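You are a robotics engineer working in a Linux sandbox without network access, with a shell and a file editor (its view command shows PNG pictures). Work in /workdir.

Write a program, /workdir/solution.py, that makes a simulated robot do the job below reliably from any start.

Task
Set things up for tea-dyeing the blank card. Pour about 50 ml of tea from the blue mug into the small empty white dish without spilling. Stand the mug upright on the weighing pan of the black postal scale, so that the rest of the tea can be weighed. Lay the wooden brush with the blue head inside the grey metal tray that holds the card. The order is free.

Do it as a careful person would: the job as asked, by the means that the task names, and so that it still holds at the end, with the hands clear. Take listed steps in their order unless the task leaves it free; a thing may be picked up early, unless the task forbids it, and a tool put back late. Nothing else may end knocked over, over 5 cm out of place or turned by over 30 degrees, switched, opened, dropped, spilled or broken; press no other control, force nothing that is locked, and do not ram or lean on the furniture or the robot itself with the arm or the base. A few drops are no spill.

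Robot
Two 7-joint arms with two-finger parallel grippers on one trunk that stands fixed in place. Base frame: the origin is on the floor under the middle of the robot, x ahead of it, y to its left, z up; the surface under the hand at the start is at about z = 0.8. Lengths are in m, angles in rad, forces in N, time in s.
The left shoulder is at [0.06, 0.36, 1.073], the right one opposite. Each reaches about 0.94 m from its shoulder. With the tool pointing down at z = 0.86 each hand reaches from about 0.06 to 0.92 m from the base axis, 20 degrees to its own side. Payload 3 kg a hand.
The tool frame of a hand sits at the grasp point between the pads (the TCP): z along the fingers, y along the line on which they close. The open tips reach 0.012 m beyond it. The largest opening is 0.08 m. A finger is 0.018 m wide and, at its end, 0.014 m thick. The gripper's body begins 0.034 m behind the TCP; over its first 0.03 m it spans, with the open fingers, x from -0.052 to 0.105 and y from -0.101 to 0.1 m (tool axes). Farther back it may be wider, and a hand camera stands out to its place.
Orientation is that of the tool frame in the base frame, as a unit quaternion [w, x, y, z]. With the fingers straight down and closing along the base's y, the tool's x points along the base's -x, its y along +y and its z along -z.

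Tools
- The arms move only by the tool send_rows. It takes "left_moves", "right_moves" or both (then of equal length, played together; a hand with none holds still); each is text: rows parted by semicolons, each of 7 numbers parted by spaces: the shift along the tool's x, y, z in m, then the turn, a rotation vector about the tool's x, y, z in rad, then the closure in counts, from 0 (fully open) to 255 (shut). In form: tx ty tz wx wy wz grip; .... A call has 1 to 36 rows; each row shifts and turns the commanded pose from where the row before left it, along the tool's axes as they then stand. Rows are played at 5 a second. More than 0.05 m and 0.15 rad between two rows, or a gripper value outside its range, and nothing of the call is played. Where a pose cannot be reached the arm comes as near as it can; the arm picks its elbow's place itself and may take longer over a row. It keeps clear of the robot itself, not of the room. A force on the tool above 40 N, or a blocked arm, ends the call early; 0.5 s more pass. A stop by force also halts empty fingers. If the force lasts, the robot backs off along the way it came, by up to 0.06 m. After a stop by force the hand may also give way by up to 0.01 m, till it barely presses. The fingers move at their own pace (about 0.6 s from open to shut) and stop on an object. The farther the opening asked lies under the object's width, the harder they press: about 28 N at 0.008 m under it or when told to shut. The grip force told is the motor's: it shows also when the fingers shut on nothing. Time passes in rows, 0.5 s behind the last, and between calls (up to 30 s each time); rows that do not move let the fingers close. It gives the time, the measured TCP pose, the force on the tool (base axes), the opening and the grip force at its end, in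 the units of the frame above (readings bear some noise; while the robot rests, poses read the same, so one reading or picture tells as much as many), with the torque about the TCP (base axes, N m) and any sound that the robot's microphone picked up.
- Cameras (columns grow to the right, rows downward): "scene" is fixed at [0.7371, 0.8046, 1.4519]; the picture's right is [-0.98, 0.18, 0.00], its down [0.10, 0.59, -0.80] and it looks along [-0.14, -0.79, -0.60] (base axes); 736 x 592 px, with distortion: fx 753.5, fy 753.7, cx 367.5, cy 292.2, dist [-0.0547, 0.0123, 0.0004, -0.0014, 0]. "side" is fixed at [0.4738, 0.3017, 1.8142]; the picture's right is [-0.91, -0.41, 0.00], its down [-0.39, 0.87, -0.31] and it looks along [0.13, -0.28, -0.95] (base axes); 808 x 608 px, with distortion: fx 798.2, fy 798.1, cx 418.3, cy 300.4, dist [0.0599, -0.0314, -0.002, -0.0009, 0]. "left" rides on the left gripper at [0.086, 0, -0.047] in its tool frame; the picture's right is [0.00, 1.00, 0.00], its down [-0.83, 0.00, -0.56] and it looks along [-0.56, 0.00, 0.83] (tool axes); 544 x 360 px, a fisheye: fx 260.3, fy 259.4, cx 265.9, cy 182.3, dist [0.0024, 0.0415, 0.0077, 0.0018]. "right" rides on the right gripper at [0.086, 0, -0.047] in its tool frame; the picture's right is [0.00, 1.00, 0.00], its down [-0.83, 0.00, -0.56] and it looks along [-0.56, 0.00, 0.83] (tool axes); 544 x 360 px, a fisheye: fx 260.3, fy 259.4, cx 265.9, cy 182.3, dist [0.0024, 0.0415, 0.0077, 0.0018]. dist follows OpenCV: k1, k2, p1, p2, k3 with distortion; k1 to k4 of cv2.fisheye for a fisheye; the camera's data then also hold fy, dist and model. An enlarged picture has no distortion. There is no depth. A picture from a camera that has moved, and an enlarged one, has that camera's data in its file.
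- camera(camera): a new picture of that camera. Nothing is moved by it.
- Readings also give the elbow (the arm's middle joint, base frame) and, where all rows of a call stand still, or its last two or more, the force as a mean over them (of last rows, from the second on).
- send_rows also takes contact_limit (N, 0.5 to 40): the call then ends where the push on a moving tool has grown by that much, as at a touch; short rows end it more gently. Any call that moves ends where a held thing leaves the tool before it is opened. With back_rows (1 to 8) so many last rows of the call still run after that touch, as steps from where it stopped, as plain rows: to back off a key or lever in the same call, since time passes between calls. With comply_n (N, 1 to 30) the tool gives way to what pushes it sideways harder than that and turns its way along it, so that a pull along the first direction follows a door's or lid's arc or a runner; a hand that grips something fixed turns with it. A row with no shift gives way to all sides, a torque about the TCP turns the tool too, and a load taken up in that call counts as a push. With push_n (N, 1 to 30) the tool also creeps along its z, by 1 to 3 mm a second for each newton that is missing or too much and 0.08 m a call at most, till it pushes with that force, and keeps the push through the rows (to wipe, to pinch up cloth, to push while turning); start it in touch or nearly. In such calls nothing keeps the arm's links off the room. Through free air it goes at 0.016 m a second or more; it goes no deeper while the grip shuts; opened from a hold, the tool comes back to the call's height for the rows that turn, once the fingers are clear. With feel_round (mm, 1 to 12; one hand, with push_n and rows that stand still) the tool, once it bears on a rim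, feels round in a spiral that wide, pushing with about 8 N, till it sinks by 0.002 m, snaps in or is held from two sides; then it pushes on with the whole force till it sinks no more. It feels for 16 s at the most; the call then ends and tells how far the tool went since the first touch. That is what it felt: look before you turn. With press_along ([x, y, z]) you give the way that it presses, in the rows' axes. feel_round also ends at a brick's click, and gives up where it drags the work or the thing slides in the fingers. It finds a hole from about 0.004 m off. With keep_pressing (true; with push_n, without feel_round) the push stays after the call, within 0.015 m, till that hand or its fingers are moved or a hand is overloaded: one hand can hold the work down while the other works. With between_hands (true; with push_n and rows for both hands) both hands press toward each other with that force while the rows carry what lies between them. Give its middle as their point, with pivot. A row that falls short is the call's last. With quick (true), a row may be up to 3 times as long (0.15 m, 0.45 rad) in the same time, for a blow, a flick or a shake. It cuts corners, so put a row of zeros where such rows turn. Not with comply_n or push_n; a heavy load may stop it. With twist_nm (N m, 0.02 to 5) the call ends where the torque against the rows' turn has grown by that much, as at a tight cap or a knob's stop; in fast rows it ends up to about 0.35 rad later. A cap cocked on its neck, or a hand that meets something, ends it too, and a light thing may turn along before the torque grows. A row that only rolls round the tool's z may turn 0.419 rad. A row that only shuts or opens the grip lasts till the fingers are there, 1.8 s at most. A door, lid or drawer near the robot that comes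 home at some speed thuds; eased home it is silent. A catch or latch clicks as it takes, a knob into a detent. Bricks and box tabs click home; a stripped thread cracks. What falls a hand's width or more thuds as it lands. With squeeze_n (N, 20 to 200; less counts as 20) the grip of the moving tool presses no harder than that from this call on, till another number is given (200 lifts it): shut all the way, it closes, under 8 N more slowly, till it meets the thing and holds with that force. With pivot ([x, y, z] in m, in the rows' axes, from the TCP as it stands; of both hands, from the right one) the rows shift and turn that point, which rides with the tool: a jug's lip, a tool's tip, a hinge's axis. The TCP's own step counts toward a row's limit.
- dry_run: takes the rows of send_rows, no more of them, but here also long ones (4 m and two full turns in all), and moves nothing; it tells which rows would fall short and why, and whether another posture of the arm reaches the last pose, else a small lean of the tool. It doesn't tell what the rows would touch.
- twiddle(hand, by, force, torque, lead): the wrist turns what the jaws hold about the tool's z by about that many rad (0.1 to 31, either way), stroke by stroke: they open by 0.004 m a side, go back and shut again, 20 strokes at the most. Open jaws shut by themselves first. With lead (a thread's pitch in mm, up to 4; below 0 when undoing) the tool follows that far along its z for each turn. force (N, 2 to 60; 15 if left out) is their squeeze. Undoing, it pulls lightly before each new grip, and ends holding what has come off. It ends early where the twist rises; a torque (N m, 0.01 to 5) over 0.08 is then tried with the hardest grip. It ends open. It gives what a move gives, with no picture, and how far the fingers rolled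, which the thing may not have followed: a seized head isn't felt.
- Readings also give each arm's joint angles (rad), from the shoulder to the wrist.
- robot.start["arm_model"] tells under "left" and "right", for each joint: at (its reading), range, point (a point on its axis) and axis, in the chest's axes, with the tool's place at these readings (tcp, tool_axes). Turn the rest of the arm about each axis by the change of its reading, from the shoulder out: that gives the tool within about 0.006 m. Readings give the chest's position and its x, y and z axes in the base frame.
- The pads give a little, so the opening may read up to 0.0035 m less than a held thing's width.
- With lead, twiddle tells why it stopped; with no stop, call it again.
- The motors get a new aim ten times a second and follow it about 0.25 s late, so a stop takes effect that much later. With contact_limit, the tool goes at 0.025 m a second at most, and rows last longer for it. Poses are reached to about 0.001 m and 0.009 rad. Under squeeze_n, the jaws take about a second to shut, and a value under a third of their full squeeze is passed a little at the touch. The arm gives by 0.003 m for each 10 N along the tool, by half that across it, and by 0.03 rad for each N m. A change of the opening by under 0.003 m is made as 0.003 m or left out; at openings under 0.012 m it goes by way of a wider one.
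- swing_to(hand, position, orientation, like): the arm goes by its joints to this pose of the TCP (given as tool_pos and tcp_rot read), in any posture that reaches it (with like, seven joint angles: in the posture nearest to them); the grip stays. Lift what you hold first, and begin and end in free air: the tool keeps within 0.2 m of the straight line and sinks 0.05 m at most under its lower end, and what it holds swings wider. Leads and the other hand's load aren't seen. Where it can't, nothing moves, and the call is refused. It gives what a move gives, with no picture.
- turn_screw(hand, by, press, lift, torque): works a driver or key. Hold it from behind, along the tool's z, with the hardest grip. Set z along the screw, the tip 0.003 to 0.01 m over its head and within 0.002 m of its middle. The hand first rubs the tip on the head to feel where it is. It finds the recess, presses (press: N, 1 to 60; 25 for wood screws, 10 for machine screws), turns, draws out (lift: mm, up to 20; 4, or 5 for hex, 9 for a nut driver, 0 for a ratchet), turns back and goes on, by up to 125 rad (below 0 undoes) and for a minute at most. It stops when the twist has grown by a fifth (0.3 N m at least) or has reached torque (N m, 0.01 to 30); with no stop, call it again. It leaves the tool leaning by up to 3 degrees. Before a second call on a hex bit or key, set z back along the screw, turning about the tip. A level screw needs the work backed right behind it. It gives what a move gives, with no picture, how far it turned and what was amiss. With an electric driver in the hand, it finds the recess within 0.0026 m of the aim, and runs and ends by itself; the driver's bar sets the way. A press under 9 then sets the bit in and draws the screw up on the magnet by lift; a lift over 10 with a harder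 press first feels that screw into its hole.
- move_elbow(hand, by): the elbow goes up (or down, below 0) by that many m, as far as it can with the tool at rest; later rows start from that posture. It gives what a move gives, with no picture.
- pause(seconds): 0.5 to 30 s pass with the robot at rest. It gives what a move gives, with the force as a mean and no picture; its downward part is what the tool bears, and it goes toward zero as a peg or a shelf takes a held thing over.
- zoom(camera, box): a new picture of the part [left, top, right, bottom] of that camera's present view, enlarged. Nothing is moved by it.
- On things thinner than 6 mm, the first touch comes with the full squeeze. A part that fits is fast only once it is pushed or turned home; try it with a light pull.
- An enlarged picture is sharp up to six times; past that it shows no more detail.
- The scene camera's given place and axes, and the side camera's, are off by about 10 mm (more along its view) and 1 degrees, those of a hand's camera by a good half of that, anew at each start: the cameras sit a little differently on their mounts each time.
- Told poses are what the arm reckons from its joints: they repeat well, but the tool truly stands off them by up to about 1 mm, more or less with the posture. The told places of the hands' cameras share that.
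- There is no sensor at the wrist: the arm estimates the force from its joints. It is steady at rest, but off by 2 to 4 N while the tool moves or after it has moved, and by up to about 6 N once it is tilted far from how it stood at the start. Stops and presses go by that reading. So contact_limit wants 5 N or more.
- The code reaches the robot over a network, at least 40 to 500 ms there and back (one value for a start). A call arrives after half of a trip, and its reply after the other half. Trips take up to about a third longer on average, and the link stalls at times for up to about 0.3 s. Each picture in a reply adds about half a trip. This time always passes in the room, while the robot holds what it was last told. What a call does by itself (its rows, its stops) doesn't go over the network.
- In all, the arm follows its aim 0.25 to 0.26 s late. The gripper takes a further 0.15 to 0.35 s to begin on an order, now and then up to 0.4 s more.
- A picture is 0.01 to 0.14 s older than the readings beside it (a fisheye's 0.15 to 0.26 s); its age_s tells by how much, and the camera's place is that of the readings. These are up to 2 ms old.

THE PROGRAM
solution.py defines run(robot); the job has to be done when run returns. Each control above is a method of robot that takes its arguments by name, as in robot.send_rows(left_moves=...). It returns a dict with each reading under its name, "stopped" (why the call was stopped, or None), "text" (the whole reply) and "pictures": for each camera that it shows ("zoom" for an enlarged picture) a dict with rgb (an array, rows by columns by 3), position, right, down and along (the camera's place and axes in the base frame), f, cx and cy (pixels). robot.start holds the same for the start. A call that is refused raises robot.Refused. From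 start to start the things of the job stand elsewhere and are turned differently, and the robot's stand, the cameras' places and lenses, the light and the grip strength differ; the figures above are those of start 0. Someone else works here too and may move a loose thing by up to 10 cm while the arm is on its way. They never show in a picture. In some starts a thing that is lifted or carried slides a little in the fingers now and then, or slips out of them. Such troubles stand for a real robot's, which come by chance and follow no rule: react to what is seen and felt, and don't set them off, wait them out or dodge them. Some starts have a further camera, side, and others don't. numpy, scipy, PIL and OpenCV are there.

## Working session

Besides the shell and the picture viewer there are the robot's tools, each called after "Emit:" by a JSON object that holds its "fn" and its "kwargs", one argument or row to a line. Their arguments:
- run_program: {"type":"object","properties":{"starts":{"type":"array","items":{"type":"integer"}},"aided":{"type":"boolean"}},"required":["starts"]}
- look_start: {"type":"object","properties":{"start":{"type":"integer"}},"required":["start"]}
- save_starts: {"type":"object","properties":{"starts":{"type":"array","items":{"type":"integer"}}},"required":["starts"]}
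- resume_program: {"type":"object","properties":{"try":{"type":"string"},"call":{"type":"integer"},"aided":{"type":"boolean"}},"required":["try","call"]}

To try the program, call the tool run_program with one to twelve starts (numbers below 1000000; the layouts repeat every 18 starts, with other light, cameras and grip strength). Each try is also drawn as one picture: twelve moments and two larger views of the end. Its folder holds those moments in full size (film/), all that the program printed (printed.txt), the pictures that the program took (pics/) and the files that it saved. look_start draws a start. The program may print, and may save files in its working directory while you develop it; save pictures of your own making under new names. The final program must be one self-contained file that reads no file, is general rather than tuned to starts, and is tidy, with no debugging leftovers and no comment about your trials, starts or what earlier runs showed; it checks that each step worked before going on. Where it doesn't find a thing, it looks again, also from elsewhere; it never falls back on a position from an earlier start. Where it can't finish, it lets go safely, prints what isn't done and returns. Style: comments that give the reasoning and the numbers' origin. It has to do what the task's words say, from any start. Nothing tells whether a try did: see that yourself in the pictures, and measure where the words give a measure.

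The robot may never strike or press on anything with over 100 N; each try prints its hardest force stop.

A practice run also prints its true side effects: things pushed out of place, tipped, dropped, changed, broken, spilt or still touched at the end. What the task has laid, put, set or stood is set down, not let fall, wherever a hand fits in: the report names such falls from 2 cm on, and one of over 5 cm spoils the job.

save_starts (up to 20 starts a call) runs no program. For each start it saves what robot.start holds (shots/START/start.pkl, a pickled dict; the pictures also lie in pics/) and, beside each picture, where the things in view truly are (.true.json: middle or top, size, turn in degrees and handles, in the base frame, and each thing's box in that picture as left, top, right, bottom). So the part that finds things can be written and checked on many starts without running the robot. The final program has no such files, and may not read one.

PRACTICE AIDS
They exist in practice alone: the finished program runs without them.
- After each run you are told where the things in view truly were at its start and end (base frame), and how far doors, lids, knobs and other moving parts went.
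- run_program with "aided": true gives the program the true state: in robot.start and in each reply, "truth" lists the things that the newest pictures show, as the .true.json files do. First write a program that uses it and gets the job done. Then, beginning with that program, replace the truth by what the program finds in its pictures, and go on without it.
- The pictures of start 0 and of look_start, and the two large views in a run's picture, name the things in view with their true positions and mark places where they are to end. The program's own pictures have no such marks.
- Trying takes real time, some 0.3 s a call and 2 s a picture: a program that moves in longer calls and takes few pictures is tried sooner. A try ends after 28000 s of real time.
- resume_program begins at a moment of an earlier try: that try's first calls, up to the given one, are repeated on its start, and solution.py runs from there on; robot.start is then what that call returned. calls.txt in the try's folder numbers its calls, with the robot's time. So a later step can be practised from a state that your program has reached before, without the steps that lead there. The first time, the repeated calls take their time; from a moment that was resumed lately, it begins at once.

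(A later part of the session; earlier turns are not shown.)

Emit:
{"fn": "run_program", "kwargs": {
  "starts": [16209,16210,16211,16212,16213,16214,16215,16216,16217]
}}

```text
start 16209: the program ran to its end; ended at 196 s after 125 calls; force stops 0; side effects: none; picture: runs/068_start16209/film.png
truly, at the start (base frame, m): mug middle [0.799, 0.152, 0.847], turned 73.0 degrees; dye dish middle [0.58, 0.144, 0.815], turned -90.0 degrees; postal scale pan top [0.628, 0.284, 0.818], turned -90.0 degrees; paste brush middle [0.769, -0.072, 0.806], turned 78.0 degrees; dyeing tray top [0.621, -0.175, 0.802], turned 88.0 degrees; postal scale middle [0.61, 0.284, 0.809], turned -90.0 degrees; postal scale tare button middle [0.524, 0.229, 0.819], slid to -0.0 (shut 0.0, open 0.002); bee seal die middle [0.55, 0.51, 0.844], turned -90.0 degrees; wax pellet middle [0.651, 0.404, 0.805], turned 29.0 degrees; wax pellet middle [0.631, 0.423, 0.805], turned -56.0 degrees; wax pellet middle [0.669, 0.406, 0.805], turned 97.0 degrees; wax pellet middle [0.633, 0.442, 0.805], turned -73.0 degrees; wax pellet tray middle [0.65, 0.43, 0.806], turned -90.0 degrees; wax pellet middle [0.647, 0.439, 0.805], turned -5.0 degrees; wax pellet middle [0.671, 0.422, 0.805], turned 80.0 degrees; wax pellet middle [0.634, 0.457, 0.805], turned -90.0 degrees
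truly, at the end (base frame, m): mug middle [0.638, 0.285, 0.865], turned 13.0 degrees; dye dish middle [0.58, 0.144, 0.815], turned -90.0 degrees; postal scale pan top [0.628, 0.284, 0.818], turned -90.0 degrees; paste brush middle [0.616, -0.175, 0.808], turned -116.0 degrees; dyeing tray top [0.621, -0.175, 0.802], turned 88.0 degrees; bee seal die middle [0.55, 0.51, 0.844], turned -90.0 degrees; sponge middle [0.59, -0.35, 0.816]; postal scale tare button middle [0.524, 0.229, 0.819], slid to -0.0 (shut 0.0, open 0.002); stone tile middle [0.56, 0.62, 0.804], turned -90.0 degrees; wax pellet middle [0.631, 0.423, 0.805], turned -56.0 degrees; wax pellet middle [0.633, 0.442, 0.805], turned -73.0 degrees; wax pellet middle [0.629, 0.401, 0.805], turned -39.0 degrees; wax pellet middle [0.634, 0.457, 0.805], turned -90.0 degrees; wax pellet middle [0.647, 0.454, 0.805], turned -22.0 degrees; wax pellet middle [0.647, 0.439, 0.805], turned -5.0 degrees; wax pellet middle [0.649, 0.424, 0.805], turned 12.0 degrees
truly, parts that move: postal scale tare button slides from 0 (shut) to 2 (open) mm: -0 at the start, -0 to -0 on the way, -0 at the end; spray bottle trigger turns from 0 (shut) to 20 (open) degrees: -0 at the start, -0 to -0 on the way, -0 at the end; right supply cupboard door turns from 0 (shut) to 108 (open) degrees: 0 at the start, 0 to 0 on the way, 0 at the end; wax warmer switch turns from 8 (shut) to -8 (open) degrees: 8 at the start, 8 to 8 on the way, 8 at the end

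start 16210: the program ran to its end; ended at 206 s after 126 calls; force stops 0; side effects: none; picture: runs/068_start16210/film.png
truly, at the start (base frame, m): mug middle [0.707, 0.192, 0.847], turned 79.0 degrees; dye dish middle [0.48, 0.121, 0.815], turned -90.0 degrees; postal scale pan top [0.528, 0.261, 0.818], turned -90.0 degrees; paste brush middle [0.715, -0.083, 0.806], turned 108.0 degrees; dyeing tray top [0.529, -0.166, 0.802], turned -94.0 degrees; spray bottle trigger middle [0.73, -0.278, 0.98], turned to -0.0 degrees (shut 0.0, open 20.0); postal scale middle [0.51, 0.261, 0.809], turned -90.0 degrees; postal scale tare button middle [0.424, 0.206, 0.819], slid to -0.0 (shut 0.0, open 0.002); wax pellet middle [0.529, 0.401, 0.805], turned -39.0 degrees; wax pellet middle [0.551, 0.404, 0.805], turned 29.0 degrees; wax pellet middle [0.531, 0.423, 0.805], turned -56.0 degrees; wax pellet middle [0.569, 0.406, 0.805], turned 97.0 degrees; dyeing tray middle [0.529, -0.166, 0.807], turned -94.0 degrees; blank dyeing card middle [0.529, -0.166, 0.802], turned -91.0 degrees; wax pellet middle [0.549, 0.424, 0.805], turned 12.0 degrees; wax pellet middle [0.571, 0.422, 0.805], turned 80.0 degrees
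truly, at the end (base frame, m): mug middle [0.51, 0.271, 0.865], turned 148.0 degrees; dye dish middle [0.48, 0.121, 0.815], turned -90.0 degrees; postal scale pan top [0.528, 0.261, 0.818], turned -90.0 degrees; paste brush middle [0.526, -0.164, 0.808], turned 112.0 degrees; dyeing tray top [0.529, -0.166, 0.802], turned -94.0 degrees; bee seal die middle [0.45, 0.51, 0.844], turned -90.0 degrees; sponge middle [0.49, -0.35, 0.816]; wax pellet middle [0.533, 0.442, 0.805], turned -73.0 degrees; wax pellet middle [0.531, 0.423, 0.805], turned -56.0 degrees; wax pellet middle [0.534, 0.457, 0.805], turned -90.0 degrees; wax pellet middle [0.529, 0.401, 0.805], turned -39.0 degrees; wax pellet middle [0.547, 0.454, 0.805], turned -22.0 degrees; wax pellet middle [0.547, 0.439, 0.805], turned -5.0 degrees; wax pellet middle [0.549, 0.424, 0.805], turned 12.0 degrees; wax pellet tray middle [0.55, 0.43, 0.806], turned -90.0 degrees; wax pellet middle [0.551, 0.404, 0.805], turned 29.0 degrees
truly, parts that move: spray bottle trigger turns from 0 (shut) to 20 (open) degrees: -0 at the start, -0 to -0 on the way, -0 at the end; postal scale tare button slides from 0 (shut) to 2 (open) mm: -0 at the start, -0 to -0 on the way, -0 at the end; right supply cupboard door turns from 0 (shut) to 108 (open) degrees: 0 at the start, 0 to 0 on the way, 0 at the end

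start 16211: the program ran to its end; ended at 299 s after 179 calls; force stops 0; side effects: none; picture: runs/068_start16211/film.png
truly, at the start (base frame, m): mug middle [0.805, 0.082, 0.847], turned 136.0 degrees; dye dish middle [0.58, 0.046, 0.815], turned -90.0 degrees; postal scale pan top [0.628, 0.186, 0.818], turned -90.0 degrees; paste brush middle [0.865, -0.154, 0.806], turned 117.0 degrees; dyeing tray top [0.646, -0.133, 0.802], turned -168.0 degrees; spray bottle trigger middle [0.83, -0.353, 0.98], turned to -0.0 degrees (shut 0.0, open 20.0); sponge middle [0.59, -0.35, 0.816]; postal scale middle [0.61, 0.186, 0.809], turned -90.0 degrees; spray bottle middle [0.83, -0.384, 0.912], turned -90.0 degrees; dyeing tray middle [0.646, -0.133, 0.807], turned -168.0 degrees; blank dyeing card middle [0.646, -0.133, 0.802], turned -165.0 degrees; postal scale tare button middle [0.524, 0.131, 0.819], slid to -0.0 (shut 0.0, open 0.002); wax pellet middle [0.629, 0.401, 0.805], turned -39.0 degrees; wax pellet middle [0.651, 0.404, 0.805], turned 29.0 degrees; wax pellet middle [0.669, 0.406, 0.805], turned 97.0 degrees; paste tin middle [0.84, 0.266, 0.811], turned -90.0 degrees
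truly, at the end (base frame, m): mug middle [0.609, 0.183, 0.865], turned 137.0 degrees; dye dish middle [0.58, 0.046, 0.815], turned -90.0 degrees; postal scale pan top [0.628, 0.186, 0.818], turned -90.0 degrees; paste brush middle [0.645, -0.132, 0.808], turned 169.0 degrees; dyeing tray top [0.646, -0.133, 0.802], turned -168.0 degrees; bee seal die middle [0.55, 0.51, 0.844], turned -90.0 degrees; sponge middle [0.59, -0.35, 0.816]; stone tile middle [0.56, 0.62, 0.804], turned -90.0 degrees; wax pellet middle [0.631, 0.423, 0.805], turned -56.0 degrees; wax pellet middle [0.629, 0.401, 0.805], turned -39.0 degrees; wax pellet middle [0.649, 0.424, 0.805], turned 12.0 degrees; wax pellet tray middle [0.65, 0.43, 0.806], turned -90.0 degrees; wax pellet middle [0.651, 0.404, 0.805], turned 29.0 degrees; wax pellet middle [0.669, 0.406, 0.805], turned 97.0 degrees; wax pellet middle [0.671, 0.422, 0.805], turned 80.0 degrees; wax pellet middle [0.672, 0.436, 0.805], turned 63.0 degrees
truly, parts that move: spray bottle trigger turns from 0 (shut) to 20 (open) degrees: -0 at the start, -0 to -0 on the way, -0 at the end; postal scale tare button slides from 0 (shut) to 2 (open) mm: -0 at the start, -0 to -0 on the way, -0 at the end; right supply cupboard door turns from 0 (shut) to 108 (open) degrees: 0 at the start, 0 to 0 on the way, 0 at the end

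start 16212: the program ran to its end; ended at 204 s after 128 calls; force stops 0; side effects: none; picture: runs/068_start16212/film.png
truly, at the start (base frame, m): mug middle [0.725, 0.124, 0.847], turned -92.0 degrees; dye dish middle [0.53, 0.116, 0.815], turned -90.0 degrees; postal scale pan top [0.578, 0.256, 0.818], turned -90.0 degrees; paste brush middle [0.746, -0.088, 0.806], turned -94.0 degrees; dyeing tray top [0.566, -0.136, 0.802], turned 72.0 degrees; spray bottle trigger middle [0.78, -0.284, 0.98], turned to -0.0 degrees (shut 0.0, open 20.0); dyeing tray middle [0.566, -0.136, 0.807], turned 72.0 degrees; blank dyeing card middle [0.566, -0.136, 0.802], turned 75.0 degrees; sponge middle [0.54, -0.35, 0.816]; spray bottle middle [0.78, -0.315, 0.912], turned -90.0 degrees; postal scale tare button middle [0.474, 0.201, 0.819], slid to -0.0 (shut 0.0, open 0.002); postal scale middle [0.56, 0.256, 0.809], turned -90.0 degrees; wax pellet middle [0.579, 0.401, 0.805], turned -39.0 degrees; wax pellet middle [0.601, 0.404, 0.805], turned 29.0 degrees; wax pellet middle [0.581, 0.423, 0.805], turned -56.0 degrees; wax pellet middle [0.619, 0.406, 0.805], turned 97.0 degrees
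truly, at the end (base frame, m): mug middle [0.562, 0.248, 0.865], turned -159.0 degrees; dye dish middle [0.53, 0.116, 0.815], turned -90.0 degrees; postal scale pan top [0.578, 0.256, 0.818], turned -90.0 degrees; paste brush middle [0.567, -0.132, 0.808], turned 46.0 degrees; dyeing tray top [0.566, -0.136, 0.802], turned 72.0 degrees; bee seal die middle [0.5, 0.51, 0.844], turned -90.0 degrees; sponge middle [0.54, -0.35, 0.816]; wax pellet middle [0.581, 0.423, 0.805], turned -56.0 degrees; wax pellet middle [0.583, 0.442, 0.805], turned -73.0 degrees; wax pellet middle [0.584, 0.457, 0.805], turned -90.0 degrees; wax pellet middle [0.579, 0.401, 0.805], turned -39.0 degrees; stone tile middle [0.51, 0.62, 0.804], turned -90.0 degrees; wax pellet middle [0.597, 0.454, 0.805], turned -22.0 degrees; wax pellet middle [0.597, 0.439, 0.805], turned -5.0 degrees; wax pellet middle [0.599, 0.424, 0.805], turned 12.0 degrees; wax pellet tray middle [0.6, 0.43, 0.806], turned -90.0 degrees
truly, parts that move: spray bottle trigger turns from 0 (shut) to 20 (open) degrees: -0 at the start, -0 to -0 on the way, -0 at the end; postal scale tare button slides from 0 (shut) to 2 (open) mm: -0 at the start, -0 to -0 on the way, -0 at the end; right supply cupboard door turns from 0 (shut) to 108 (open) degrees: 0 at the start, 0 to 0 on the way, 0 at the end

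start 16213: the program ran to its end; ended at 196 s after 114 calls; force stops 0; side effects: none; picture: runs/068_start16213/film.png
truly, at the start (base frame, m): mug middle [0.788, 0.239, 0.847], turned 73.0 degrees; dye dish middle [0.53, 0.197, 0.815], turned -90.0 degrees; postal scale pan top [0.578, 0.337, 0.818], turned -90.0 degrees; paste brush middle [0.649, -0.293, 0.806], turned -97.0 degrees; dyeing tray top [0.56, 0.017, 0.802], turned -90.0 degrees; spray bottle trigger middle [0.78, -0.202, 0.98], turned to -0.0 degrees (shut 0.0, open 20.0); postal scale tare button middle [0.474, 0.282, 0.819], slid to -0.0 (shut 0.0, open 0.002); postal scale middle [0.56, 0.337, 0.809], turned -90.0 degrees; wax pellet middle [0.579, 0.451, 0.805], turned -39.0 degrees; wax pellet middle [0.601, 0.454, 0.805], turned 29.0 degrees; dyeing tray middle [0.56, 0.017, 0.807], turned -90.0 degrees; blank dyeing card middle [0.56, 0.017, 0.802], turned -87.0 degrees; wax pellet middle [0.582, 0.473, 0.805], turned -56.0 degrees; spray bottle middle [0.78, -0.233, 0.912], turned -90.0 degrees; wax pellet middle [0.619, 0.456, 0.805], turned 97.0 degrees; wax pellet middle [0.599, 0.474, 0.805], turned 12.0 degrees
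truly, at the end (base frame, m): mug middle [0.558, 0.344, 0.865], turned 145.0 degrees; dye dish middle [0.53, 0.197, 0.815], turned -90.0 degrees; postal scale pan top [0.578, 0.337, 0.818], turned -90.0 degrees; paste brush middle [0.557, 0.012, 0.808], turned -115.0 degrees; dyeing tray top [0.56, 0.017, 0.802], turned -90.0 degrees; bee seal die middle [0.5, 0.56, 0.844], turned -90.0 degrees; sponge middle [0.54, -0.3, 0.816]; postal scale tare button middle [0.474, 0.282, 0.819], slid to -0.0 (shut 0.0, open 0.002); postal scale middle [0.56, 0.337, 0.809], turned -90.0 degrees; wax pellet middle [0.583, 0.492, 0.805], turned -73.0 degrees; wax pellet middle [0.584, 0.507, 0.805], turned -90.0 degrees; wax pellet middle [0.599, 0.474, 0.805], turned 12.0 degrees; wax pellet middle [0.597, 0.489, 0.805], turned -5.0 degrees; wax pellet middle [0.597, 0.504, 0.805], turned -22.0 degrees; wax pellet tray middle [0.6, 0.48, 0.806], turned -90.0 degrees; wax pellet middle [0.619, 0.456, 0.805], turned 97.0 degrees
truly, parts that move: spray bottle trigger turns from 0 (shut) to 20 (open) degrees: -0 at the start, -0 to -0 on the way, -0 at the end; postal scale tare button slides from 0 (shut) to 2 (open) mm: -0 at the start, -0 to -0 on the way, -0 at the end; right supply cupboard door turns from 0 (shut) to 108 (open) degrees: 0 at the start, 0 to 0 on the way, 0 at the end

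start 16214: the program ran to its end; ended at 218 s after 123 calls; force stops 0; side effects: none; picture: runs/068_start16214/film.png
truly, at the start (base frame, m): mug middle [0.803, 0.103, 0.847], turned 110.0 degrees; dye dish middle [0.53, 0.031, 0.815], turned -90.0 degrees; postal scale pan top [0.578, 0.171, 0.818], turned -90.0 degrees; paste brush middle [0.745, -0.084, 0.806], turned 111.0 degrees; dyeing tray top [0.56, -0.149, 0.802], turned -90.0 degrees; spray bottle trigger middle [0.78, -0.368, 0.98], turned to -0.0 degrees (shut 0.0, open 20.0); wax pellet middle [0.619, 0.406, 0.805], turned 97.0 degrees; wax pellet middle [0.601, 0.404, 0.805], turned 29.0 degrees; wax pellet middle [0.579, 0.401, 0.805], turned -39.0 degrees; wax pellet middle [0.621, 0.422, 0.805], turned 80.0 degrees; wax pellet middle [0.599, 0.424, 0.805], turned 12.0 degrees; wax pellet middle [0.581, 0.423, 0.805], turned -56.0 degrees; wax pellet tray middle [0.6, 0.43, 0.806], turned -90.0 degrees; wax pellet middle [0.622, 0.436, 0.805], turned 63.0 degrees; dyeing tray middle [0.56, -0.149, 0.807], turned -90.0 degrees; blank dyeing card middle [0.56, -0.149, 0.802], turned -87.0 degrees
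truly, at the end (base frame, m): mug middle [0.567, 0.187, 0.865], turned 126.0 degrees; dye dish middle [0.53, 0.031, 0.815], turned -90.0 degrees; postal scale pan top [0.578, 0.171, 0.818], turned -90.0 degrees; paste brush middle [0.555, -0.157, 0.808], turned 116.0 degrees; dyeing tray top [0.56, -0.149, 0.802], turned -90.0 degrees; bee seal die middle [0.5, 0.51, 0.844], turned -90.0 degrees; sponge middle [0.54, -0.35, 0.816]; wax pellet middle [0.581, 0.423, 0.805], turned -56.0 degrees; wax pellet middle [0.583, 0.442, 0.805], turned -73.0 degrees; wax pellet middle [0.584, 0.457, 0.805], turned -90.0 degrees; wax pellet middle [0.579, 0.401, 0.805], turned -39.0 degrees; stone tile middle [0.51, 0.62, 0.804], turned -90.0 degrees; wax pellet middle [0.597, 0.454, 0.805], turned -22.0 degrees; wax pellet middle [0.597, 0.439, 0.805], turned -5.0 degrees; wax pellet middle [0.599, 0.424, 0.805], turned 12.0 degrees; wax pellet tray middle [0.6, 0.43, 0.806], turned -90.0 degrees
truly, parts that move: spray bottle trigger turns from 0 (shut) to 20 (open) degrees: -0 at the start, -0 to -0 on the way, -0 at the end; postal scale tare button slides from 0 (shut) to 2 (open) mm: -0 at the start, -0 to -0 on the way, -0 at the end; right supply cupboard door turns from 0 (shut) to 108 (open) degrees: 0 at the start, 0 to 0 on the way, 0 at the end

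start 16215: the program ran to its end; ended at 169 s after 108 calls; force stops 0; side effects: none; picture: runs/068_start16215/film.png
truly, at the start (base frame, m): mug middle [0.763, 0.085, 0.847], turned 168.0 degrees; dye dish middle [0.526, 0.08, 0.815], turned -90.0 degrees; postal scale pan top [0.574, 0.22, 0.818], turned -90.0 degrees; paste brush middle [0.706, -0.119, 0.806], turned 58.0 degrees; dyeing tray top [0.502, -0.14, 0.802], turned -101.0 degrees; dyeing tray middle [0.502, -0.14, 0.807], turned -101.0 degrees; blank dyeing card middle [0.502, -0.14, 0.802], turned -98.0 degrees; postal scale middle [0.556, 0.22, 0.809], turned -90.0 degrees; sponge middle [0.49, -0.35, 0.816]; wax pellet middle [0.569, 0.406, 0.805], turned 97.0 degrees; wax warmer plug middle [0.828, 0.46, 0.93], turned -90.0 degrees; wax pellet middle [0.551, 0.404, 0.805], turned 29.0 degrees; wax pellet middle [0.571, 0.422, 0.805], turned 80.0 degrees; wax pellet middle [0.529, 0.401, 0.805], turned -39.0 degrees; wax pellet middle [0.549, 0.424, 0.805], turned 12.0 degrees; wax pellet middle [0.572, 0.436, 0.805], turned 63.0 degrees
truly, at the end (base frame, m): mug middle [0.554, 0.222, 0.865], turned 165.0 degrees; dye dish middle [0.526, 0.08, 0.815], turned -90.0 degrees; postal scale pan top [0.574, 0.22, 0.818], turned -90.0 degrees; paste brush middle [0.501, -0.141, 0.808], turned 55.0 degrees; dyeing tray top [0.502, -0.14, 0.802], turned -101.0 degrees; bee seal die middle [0.45, 0.51, 0.844], turned -90.0 degrees; sponge middle [0.49, -0.35, 0.816]; wax pellet middle [0.533, 0.442, 0.805], turned -73.0 degrees; wax pellet middle [0.531, 0.423, 0.805], turned -56.0 degrees; wax pellet middle [0.534, 0.457, 0.805], turned -90.0 degrees; wax pellet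 middle [0.529, 0.401, 0.805], turned -39.0 degrees; wax pellet middle [0.549, 0.424, 0.805], turned 12.0 degrees; wax pellet tray middle [0.55, 0.43, 0.806], turned -90.0 degrees; stone tile middle [0.46, 0.62, 0.804], turned -90.0 degrees; dyeing tray middle [0.502, -0.14, 0.807], turned -101.0 degrees; blank dyeing card middle [0.502, -0.14, 0.802], turned -98.0 degrees
truly, parts that move: postal scale tare button slides from 0 (shut) to 2 (open) mm: -0 at the start, -0 to -0 on the way, -0 at the end; spray bottle trigger turns from 0 (shut) to 20 (open) degrees: -0 at the start, -0 to -0 on the way, -0 at the end; right supply cupboard door turns from 0 (shut) to 108 (open) degrees: 0 at the start, 0 to 0 on the way, 0 at the end

start 16216: the program ran to its end; ended at 266 s after 190 calls; force stops 0; side effects: none; picture: runs/068_start16216/film.png
truly, at the start (base frame, m): mug middle [0.86, 0.109, 0.847], turned -168.0 degrees; dye dish middle [0.58, 0.124, 0.815], turned -90.0 degrees; postal scale pan top [0.628, 0.264, 0.818], turned -90.0 degrees; paste brush middle [0.815, -0.101, 0.806], turned -143.0 degrees; dyeing tray top [0.61, -0.056, 0.802], turned -90.0 degrees; postal scale tare button middle [0.524, 0.209, 0.819], slid to -0.0 (shut 0.0, open 0.002); postal scale middle [0.61, 0.264, 0.809], turned -90.0 degrees; dyeing tray middle [0.61, -0.056, 0.807], turned -90.0 degrees; blank dyeing card middle [0.61, -0.056, 0.802], turned -87.0 degrees; sponge middle [0.59, -0.35, 0.816]; spray bottle trigger middle [0.83, -0.276, 0.98], turned to -0.0 degrees (shut 0.0, open 20.0); wax pellet middle [0.629, 0.401, 0.805], turned -39.0 degrees; wax pellet middle [0.651, 0.404, 0.805], turned 29.0 degrees; wax pellet middle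 [0.631, 0.423, 0.805], turned -56.0 degrees; wax pellet middle [0.669, 0.406, 0.805], turned 97.0 degrees; wax pellet middle [0.649, 0.424, 0.805], turned 12.0 degrees
truly, at the end (base frame, m): mug middle [0.607, 0.269, 0.865], turned 157.0 degrees; dye dish middle [0.587, 0.137, 0.815], turned -88.0 degrees; postal scale pan top [0.628, 0.264, 0.818], turned -90.0 degrees; paste brush middle [0.6, -0.068, 0.808], turned -118.0 degrees; dyeing tray top [0.61, -0.056, 0.802], turned -90.0 degrees; bee seal die middle [0.55, 0.51, 0.844], turned -90.0 degrees; sponge middle [0.59, -0.35, 0.816]; stone tile middle [0.56, 0.62, 0.804], turned -90.0 degrees; wax pellet middle [0.631, 0.423, 0.805], turned -56.0 degrees; wax pellet middle [0.633, 0.442, 0.805], turned -73.0 degrees; wax pellet middle [0.634, 0.457, 0.805], turned -90.0 degrees; wax pellet middle [0.629, 0.401, 0.805], turned -39.0 degrees; postal scale tare button middle [0.524, 0.209, 0.819], slid to -0.0 (shut 0.0, open 0.002); wax pellet middle [0.647, 0.454, 0.805], turned -22.0 degrees; wax pellet middle [0.647, 0.439, 0.805], turned -5.0 degrees; wax pellet middle [0.649, 0.424, 0.805], turned 12.0 degrees
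truly, parts that move: postal scale tare button slides from 0 (shut) to 2 (open) mm: -0 at the start, -0 to -0 on the way, -0 at the end; spray bottle trigger turns from 0 (shut) to 20 (open) degrees: -0 at the start, -0 to -0 on the way, -0 at the end; right supply cupboard door turns from 0 (shut) to 108 (open) degrees: 0 at the start, 0 to 0 on the way, 0 at the end

start 16217: the program ran to its end; ended at 164 s after 107 calls; force stops 0; side effects: none; picture: runs/068_start16217/film.png
truly, at the start (base frame, m): mug middle [0.805, -0.059, 0.847], turned 88.0 degrees; dye dish middle [0.53, 0.03, 0.815], turned -90.0 degrees; postal scale pan top [0.578, 0.17, 0.818], turned -90.0 degrees; paste brush middle [0.767, -0.207, 0.806], turned -27.0 degrees; dyeing tray top [0.56, -0.15, 0.802], turned -90.0 degrees; spray bottle trigger middle [0.78, -0.37, 0.98], turned to -0.0 degrees (shut 0.0, open 20.0); postal scale tare button middle [0.474, 0.115, 0.819], slid to -0.0 (shut 0.0, open 0.002); postal scale middle [0.56, 0.17, 0.809], turned -90.0 degrees; sponge middle [0.54, -0.35, 0.816]; spray bottle middle [0.78, -0.401, 0.912], turned -90.0 degrees; dyeing tray middle [0.56, -0.15, 0.807], turned -90.0 degrees; blank dyeing card middle [0.56, -0.15, 0.802], turned -87.0 degrees; wax pellet middle [0.601, 0.404, 0.805], turned 29.0 degrees; paste tin middle [0.79, 0.25, 0.811], turned -90.0 degrees; wax pellet middle [0.619, 0.406, 0.805], turned 97.0 degrees; wax pellet middle [0.581, 0.423, 0.805], turned -56.0 degrees
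truly, at the end (base frame, m): mug middle [0.58, 0.188, 0.865], turned 84.0 degrees; dye dish middle [0.53, 0.03, 0.815], turned -90.0 degrees; postal scale pan top [0.578, 0.17, 0.818], turned -90.0 degrees; paste brush middle [0.562, -0.151, 0.808], turned -65.0 degrees; dyeing tray top [0.56, -0.15, 0.802], turned -90.0 degrees; bee seal die middle [0.5, 0.51, 0.844], turned -90.0 degrees; sponge middle [0.54, -0.35, 0.816]; stone tile middle [0.51, 0.62, 0.804], turned -90.0 degrees; wax pellet tray middle [0.6, 0.43, 0.806], turned -90.0 degrees; dyeing tray middle [0.56, -0.15, 0.807], turned -90.0 degrees; blank dyeing card middle [0.56, -0.15, 0.802], turned -87.0 degrees; wax warmer switch middle [0.639, 0.56, 0.822], turned to 8.0 degrees (shut 8.0, open -8.0); spray bottle trigger middle [0.78, -0.37, 0.98], turned to -0.0 degrees (shut 0.0, open 20.0); melting spoon middle [0.7, 0.618, 0.852], turned -90.0 degrees
truly, parts that move: spray bottle trigger turns from 0 (shut) to 20 (open) degrees: -0 at the start, -0 to -0 on the way, -0 at the end; postal scale tare button slides from 0 (shut) to 2 (open) mm: -0 at the start, -0 to -0 on the way, -0 at the end; wax warmer switch turns from 8 (shut) to -8 (open) degrees: 8 at the start, 8 to 8 on the way, 8 at the end; left supply cupboard door turns from 0 (shut) to 108 (open) degrees: 0 at the start, 0 to 0 on the way, 0 at the end; right supply cupboard door turns from 0 (shut) to 108 (open) degrees: 0 at the start, 0 to 0 on the way, 0 at the end
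```

```bash
cd /workdir; python3 dev/fin.py 68; ls runs | tail -12; cmp solution.py dev/final_v4.py && echo same
```

```text
065_start5408
066_start11
067_start11
068_start16209
068_start16210
068_start16211
068_start16212
068_start16213
068_start16214
068_start16215
068_start16216
068_start16217
same
```

View /workdir/dev/m.png

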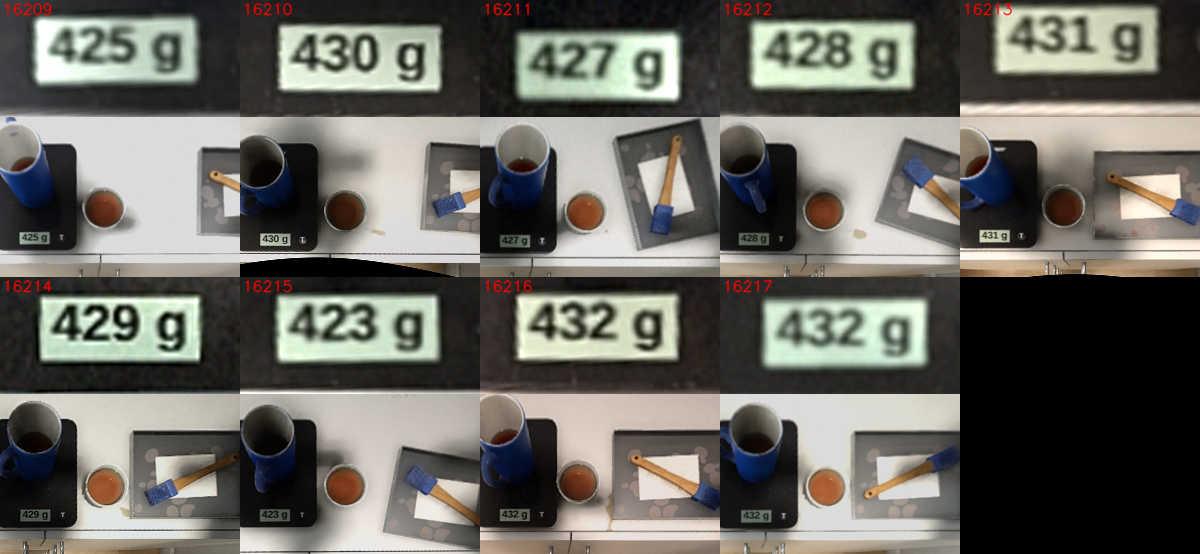

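```bash
cd /workdir; cat dev/fin.py; ls runs/068_start16216 runs/068_start16216/film; cat runs/068_start16216/printed.txt; echo ----; cat runs/068_start16211/printed.txt
```

```text
# scale display + dish from the pictures that a final build took
import sys,glob,json,cv2,numpy as np,importlib.util
sp=importlib.util.spec_from_file_location('s','/workdir/dev/final_v1.py'); s=importlib.util.module_from_spec(sp); sp.loader.exec_module(s)
def view(f):
    p=json.load(open(f[:-4]+'.json')); p['rgb']=cv2.imread(f)[...,::-1]
    m,fit=s.measure_mount(p)
    return s.View(p,(),m if fit>0.5 else np.zeros(6),0.08)
def rect(v,c,hx,hy,w=200):
    P=c+np.stack(np.meshgrid(np.linspace(hx,-hx,int(w*hx/hy)),np.linspace(hy,-hy,w),[0.0],indexing='ij'),-1)[:,:,0]
    im=cv2.remap(v.rgb,v.pixels(P).astype(np.float32),None,cv2.INTER_CUBIC)
    return np.clip(im/np.percentile(im,92)*220,0,255).astype(np.uint8)
ims=[]
for d in sorted(glob.glob('/workdir/runs/%03d_*'%int(sys.argv[1])),key=lambda d:int(d.split('start')[-1])):
    fs=[f for f in sorted(glob.glob(d+'/pics/*.png')) if f.endswith(('left.png','right.png'))]
    last=[view(f) for f in fs[-2:]]
    sv=s.Survey(last); wall=s.find_wall(sv); on=(sv.cells[...,0]<wall)&(sv.cells[...,0]>wall-0.45)
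    sc=s.find_scale(sv,on,None)
    disp=sc.place+s.SCALE_DISPLAY*s.heading(0.0)
    v=min(last,key=lambda v:np.linalg.norm(v.position-disp))
    tiles=[rect(v,disp,0.022,0.045,240),rect(v,sc.place+[0,-0.17,0],0.16,0.24,240)]
    im=np.vstack(tiles)[...,::-1].copy()
    cv2.putText(im,d.split('start')[-1],(2,14),0,0.5,(0,0,255),1,cv2.LINE_AA); ims.append(im)
while len(ims)%5 and len(ims)>5: ims.append(ims[0]*0)
cv2.imwrite('/workdir/dev/m.png',np.vstack([np.hstack(ims[i:i+5]) for i in range(0,len(ims),5)]))
runs/068_start16216:
calls.txt
film
film.png
pics
printed.txt
solution.py

runs/068_start16216/film:
00_0s.png
01_29s.png
02_47s.png
03_68s.png
04_86s.png
05_104s.png
06_119s.png
07_143s.png
08_169s.png
09_201s.png
10_237s.png
11_266s.png
----
```

View /workdir/runs/068_start16216/film.png

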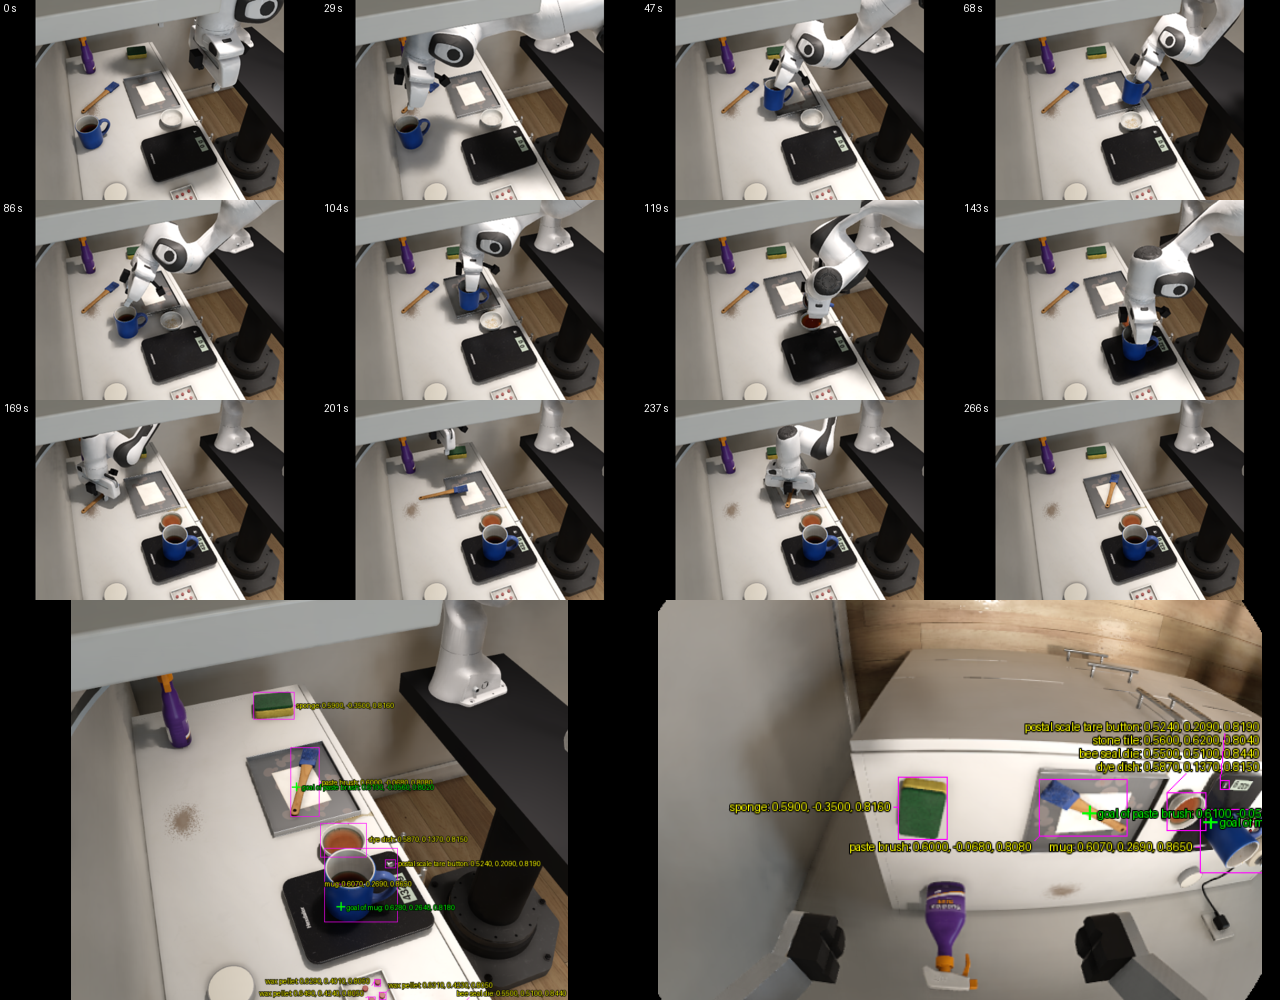

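```bash
cd /workdir; cut -c1-200 runs/068_start16216/calls.txt | head -200; ls runs/068_start16216/pics | grep png | tr '\n' ' '
```

```text
1 2.4 s send_rows
2 3.8 s send_rows
3 3.9 s camera
4 4.4 s camera
5 18.2 s zoom
6 19.6 s zoom
7 20.1 s zoom
8 23.4 s send_rows
9 23.5 s dry_run
10 23.8 s dry_run
11 27.4 s send_rows
12 27.5 s camera
13 28.2 s zoom
14 29.4 s dry_run
15 31.0 s send_rows
16 31.1 s camera
17 33.9 s send_rows
18 34.0 s camera
19 35.3 s send_rows
20 36.7 s send_rows
21 36.8 s camera
22 37.2 s dry_run
23 38.7 s send_rows
24 38.8 s camera
25 41.0 s send_rows
26 41.1 s camera
27 43.0 s send_rows
28 43.1 s camera
29 45.1 s send_rows
30 45.2 s camera
31 47.1 s send_rows
32 47.2 s camera
33 49.0 s send_rows
34 49.1 s camera
35 50.8 s send_rows
36 50.9 s camera
37 52.7 s send_rows
38 52.8 s camera
39 53.2 s zoom
40 57.0 s send_rows
41 57.1 s camera
42 62.3 s send_rows
43 66.0 s send_rows
44 66.1 s camera
45 66.4 s dry_run
46 67.7 s send_rows
47 67.8 s camera
48 69.6 s send_rows
49 69.7 s camera
50 71.5 s send_rows
51 71.6 s camera
52 73.4 s send_rows
53 73.5 s camera
54 75.3 s send_rows
55 75.4 s camera
56 77.4 s send_rows
57 80.7 s send_rows
58 81.9 s send_rows
59 83.7 s send_rows
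60 84.8 s send_rows
61 85.2 s dry_run
62 86.3 s move_elbow
63 88.5 s send_rows
64 88.6 s camera
65 89.3 s zoom
66 91.1 s dry_run
67 92.5 s send_rows
68 92.6 s camera
69 95.4 s send_rows
70 95.5 s camera
71 96.9 s send_rows
72 98.3 s send_rows
73 98.4 s camera
74 98.7 s dry_run
75 100.2 s send_rows
76 100.3 s camera
77 102.4 s send_rows
78 102.4 s camera
79 104.5 s send_rows
80 104.5 s camera
81 106.6 s send_rows
82 106.7 s camera
83 108.8 s send_rows
84 108.9 s camera
85 109.2 s zoom
86 113.1 s send_rows
87 113.2 s camera
88 113.5 s zoom
89 113.9 s zoom
90 119.1 s send_rows
91 122.5 s send_rows
92 122.6 s camera
93 123.0 s dry_run
94 124.7 s send_rows
95 124.8 s camera
96 126.9 s send_rows
97 127.0 s camera
98 129.0 s send_rows
99 129.0 s camera
100 131.1 s send_rows
101 131.2 s camera
102 133.2 s send_rows
103 133.2 s camera
104 135.3 s send_rows
105 135.4 s camera
106 137.4 s send_rows
107 137.5 s camera
108 141.4 s send_rows
109 142.6 s send_rows
110 144.4 s send_rows
111 146.2 s send_rows
112 146.5 s dry_run
113 147.9 s send_rows
114 148.0 s camera
115 148.7 s zoom
116 149.3 s dry_run
117 150.9 s send_rows
118 151.0 s camera
119 155.8 s send_rows
120 155.9 s dry_run
121 160.2 s send_rows
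122 160.3 s camera
123 161.4 s dry_run
124 163.6 s send_rows
125 163.7 s camera
126 165.9 s send_rows
127 168.5 s send_rows
128 169.4 s send_rows
129 171.1 s send_rows
130 171.2 s camera
131 172.8 s send_rows
132 172.9 s dry_run
133 174.4 s send_rows
134 174.4 s camera
135 176.4 s send_rows
136 176.7 s camera
137 179.1 s send_rows
138 179.2 s camera
139 181.6 s send_rows
140 181.7 s camera
141 183.9 s send_rows
142 184.9 s send_rows
143 186.1 s send_rows
144 187.9 s send_rows
145 189.6 s send_rows
146 189.9 s dry_run
147 192.5 s send_rows
148 192.6 s camera
149 194.6 s dry_run
150 196.8 s send_rows
151 196.9 s camera
152 197.2 s dry_run
153 199.0 s send_rows
154 199.1 s camera
155 201.2 s dry_run
156 203.3 s send_rows
157 203.4 s camera
158 205.5 s send_rows
159 207.9 s send_rows
160 208.8 s send_rows
161 210.7 s send_rows
162 210.8 s camera
163 212.4 s send_rows
164 212.5 s dry_run
165 214.2 s send_rows
166 214.3 s camera
167 216.8 s send_rows
168 216.9 s camera
169 219.6 s send_rows
170 219.7 s camera
171 222.1 s send_rows
172 222.2 s camera
173 224.7 s send_rows
174 224.8 s camera
175 227.3 s send_rows
176 227.4 s camera
177 234.4 s send_rows
178 235.4 s send_rows
179 236.6 s send_rows
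180 238.4 s send_rows
181 239.8 s send_rows
182 240.1 s dry_run
183 242.9 s send_rows
184 243.0 s camera
185 246.5 s send_rows
186 249.5 s send_rows
187 249.6 s camera
188 250.1 s camera
189 263.5 s send_rows
190 265.5 s send_rows
000_left.png 000_right.png 000_scene.png 000_side.png 003_left.png 004_right.png 005_zoom.png 007_zoom.png 008_zoom.png 014_left.png 015_zoom.png 019_left.png 021_left.png 025_left.png 028_left.png 031_left.png 033_left.png 035_left.png 038_left.png 040_left.png 042_left.png 045_left.png 046_zoom.png 048_left.png 052_left.png 056_left.png 058_left.png 060_left.png 063_left.png 065_left.png 076_left.png 077_zoom.png 081_left.png 083_left.png 087_left.png 090_left.png 092_left.png 095_left.png 097_left.png 099_left.png 100_zoom.png 103_left.png 104_zoom.png 105_zoom.png 109_left.png 112_left.png 115_left.png 117_left.png 119_left.png 121_left.png 124_left.png 126_left.png 134_left.png 135_zoom.png 139_left.png 144_right.png 147_right.png 153_right.png 157_right.png 159_right.png 162_right.png 164_right.png 173_right.png 176_right.png 179_right.png 183_right.png 188_right.png 193_right.png 195_right.png 197_right.png 199_right.png 202_right.png 204_right.png 213_right.png 217_left.png 218_right.png 
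```

```bash
cd /workdir; python3 - <<'E'
import cv2,numpy as np
d='runs/068_start16216/pics/'
fs=['045_left','048_left','052_left','056_left','099_left','103_left','109_left','112_left','115_left','117_left','139_left','217_left']
ims=[]
for f in fs:
    im=cv2.imread(d+f+'.png'); cv2.putText(im,f,(2,14),0,0.5,(0,0,255),1); ims.append(im)
cv2.imwrite('dev/m.png',np.vstack([np.hstack(ims[i:i+3]) for i in range(0,12,3)]))
E
```

```text
(no output)
```

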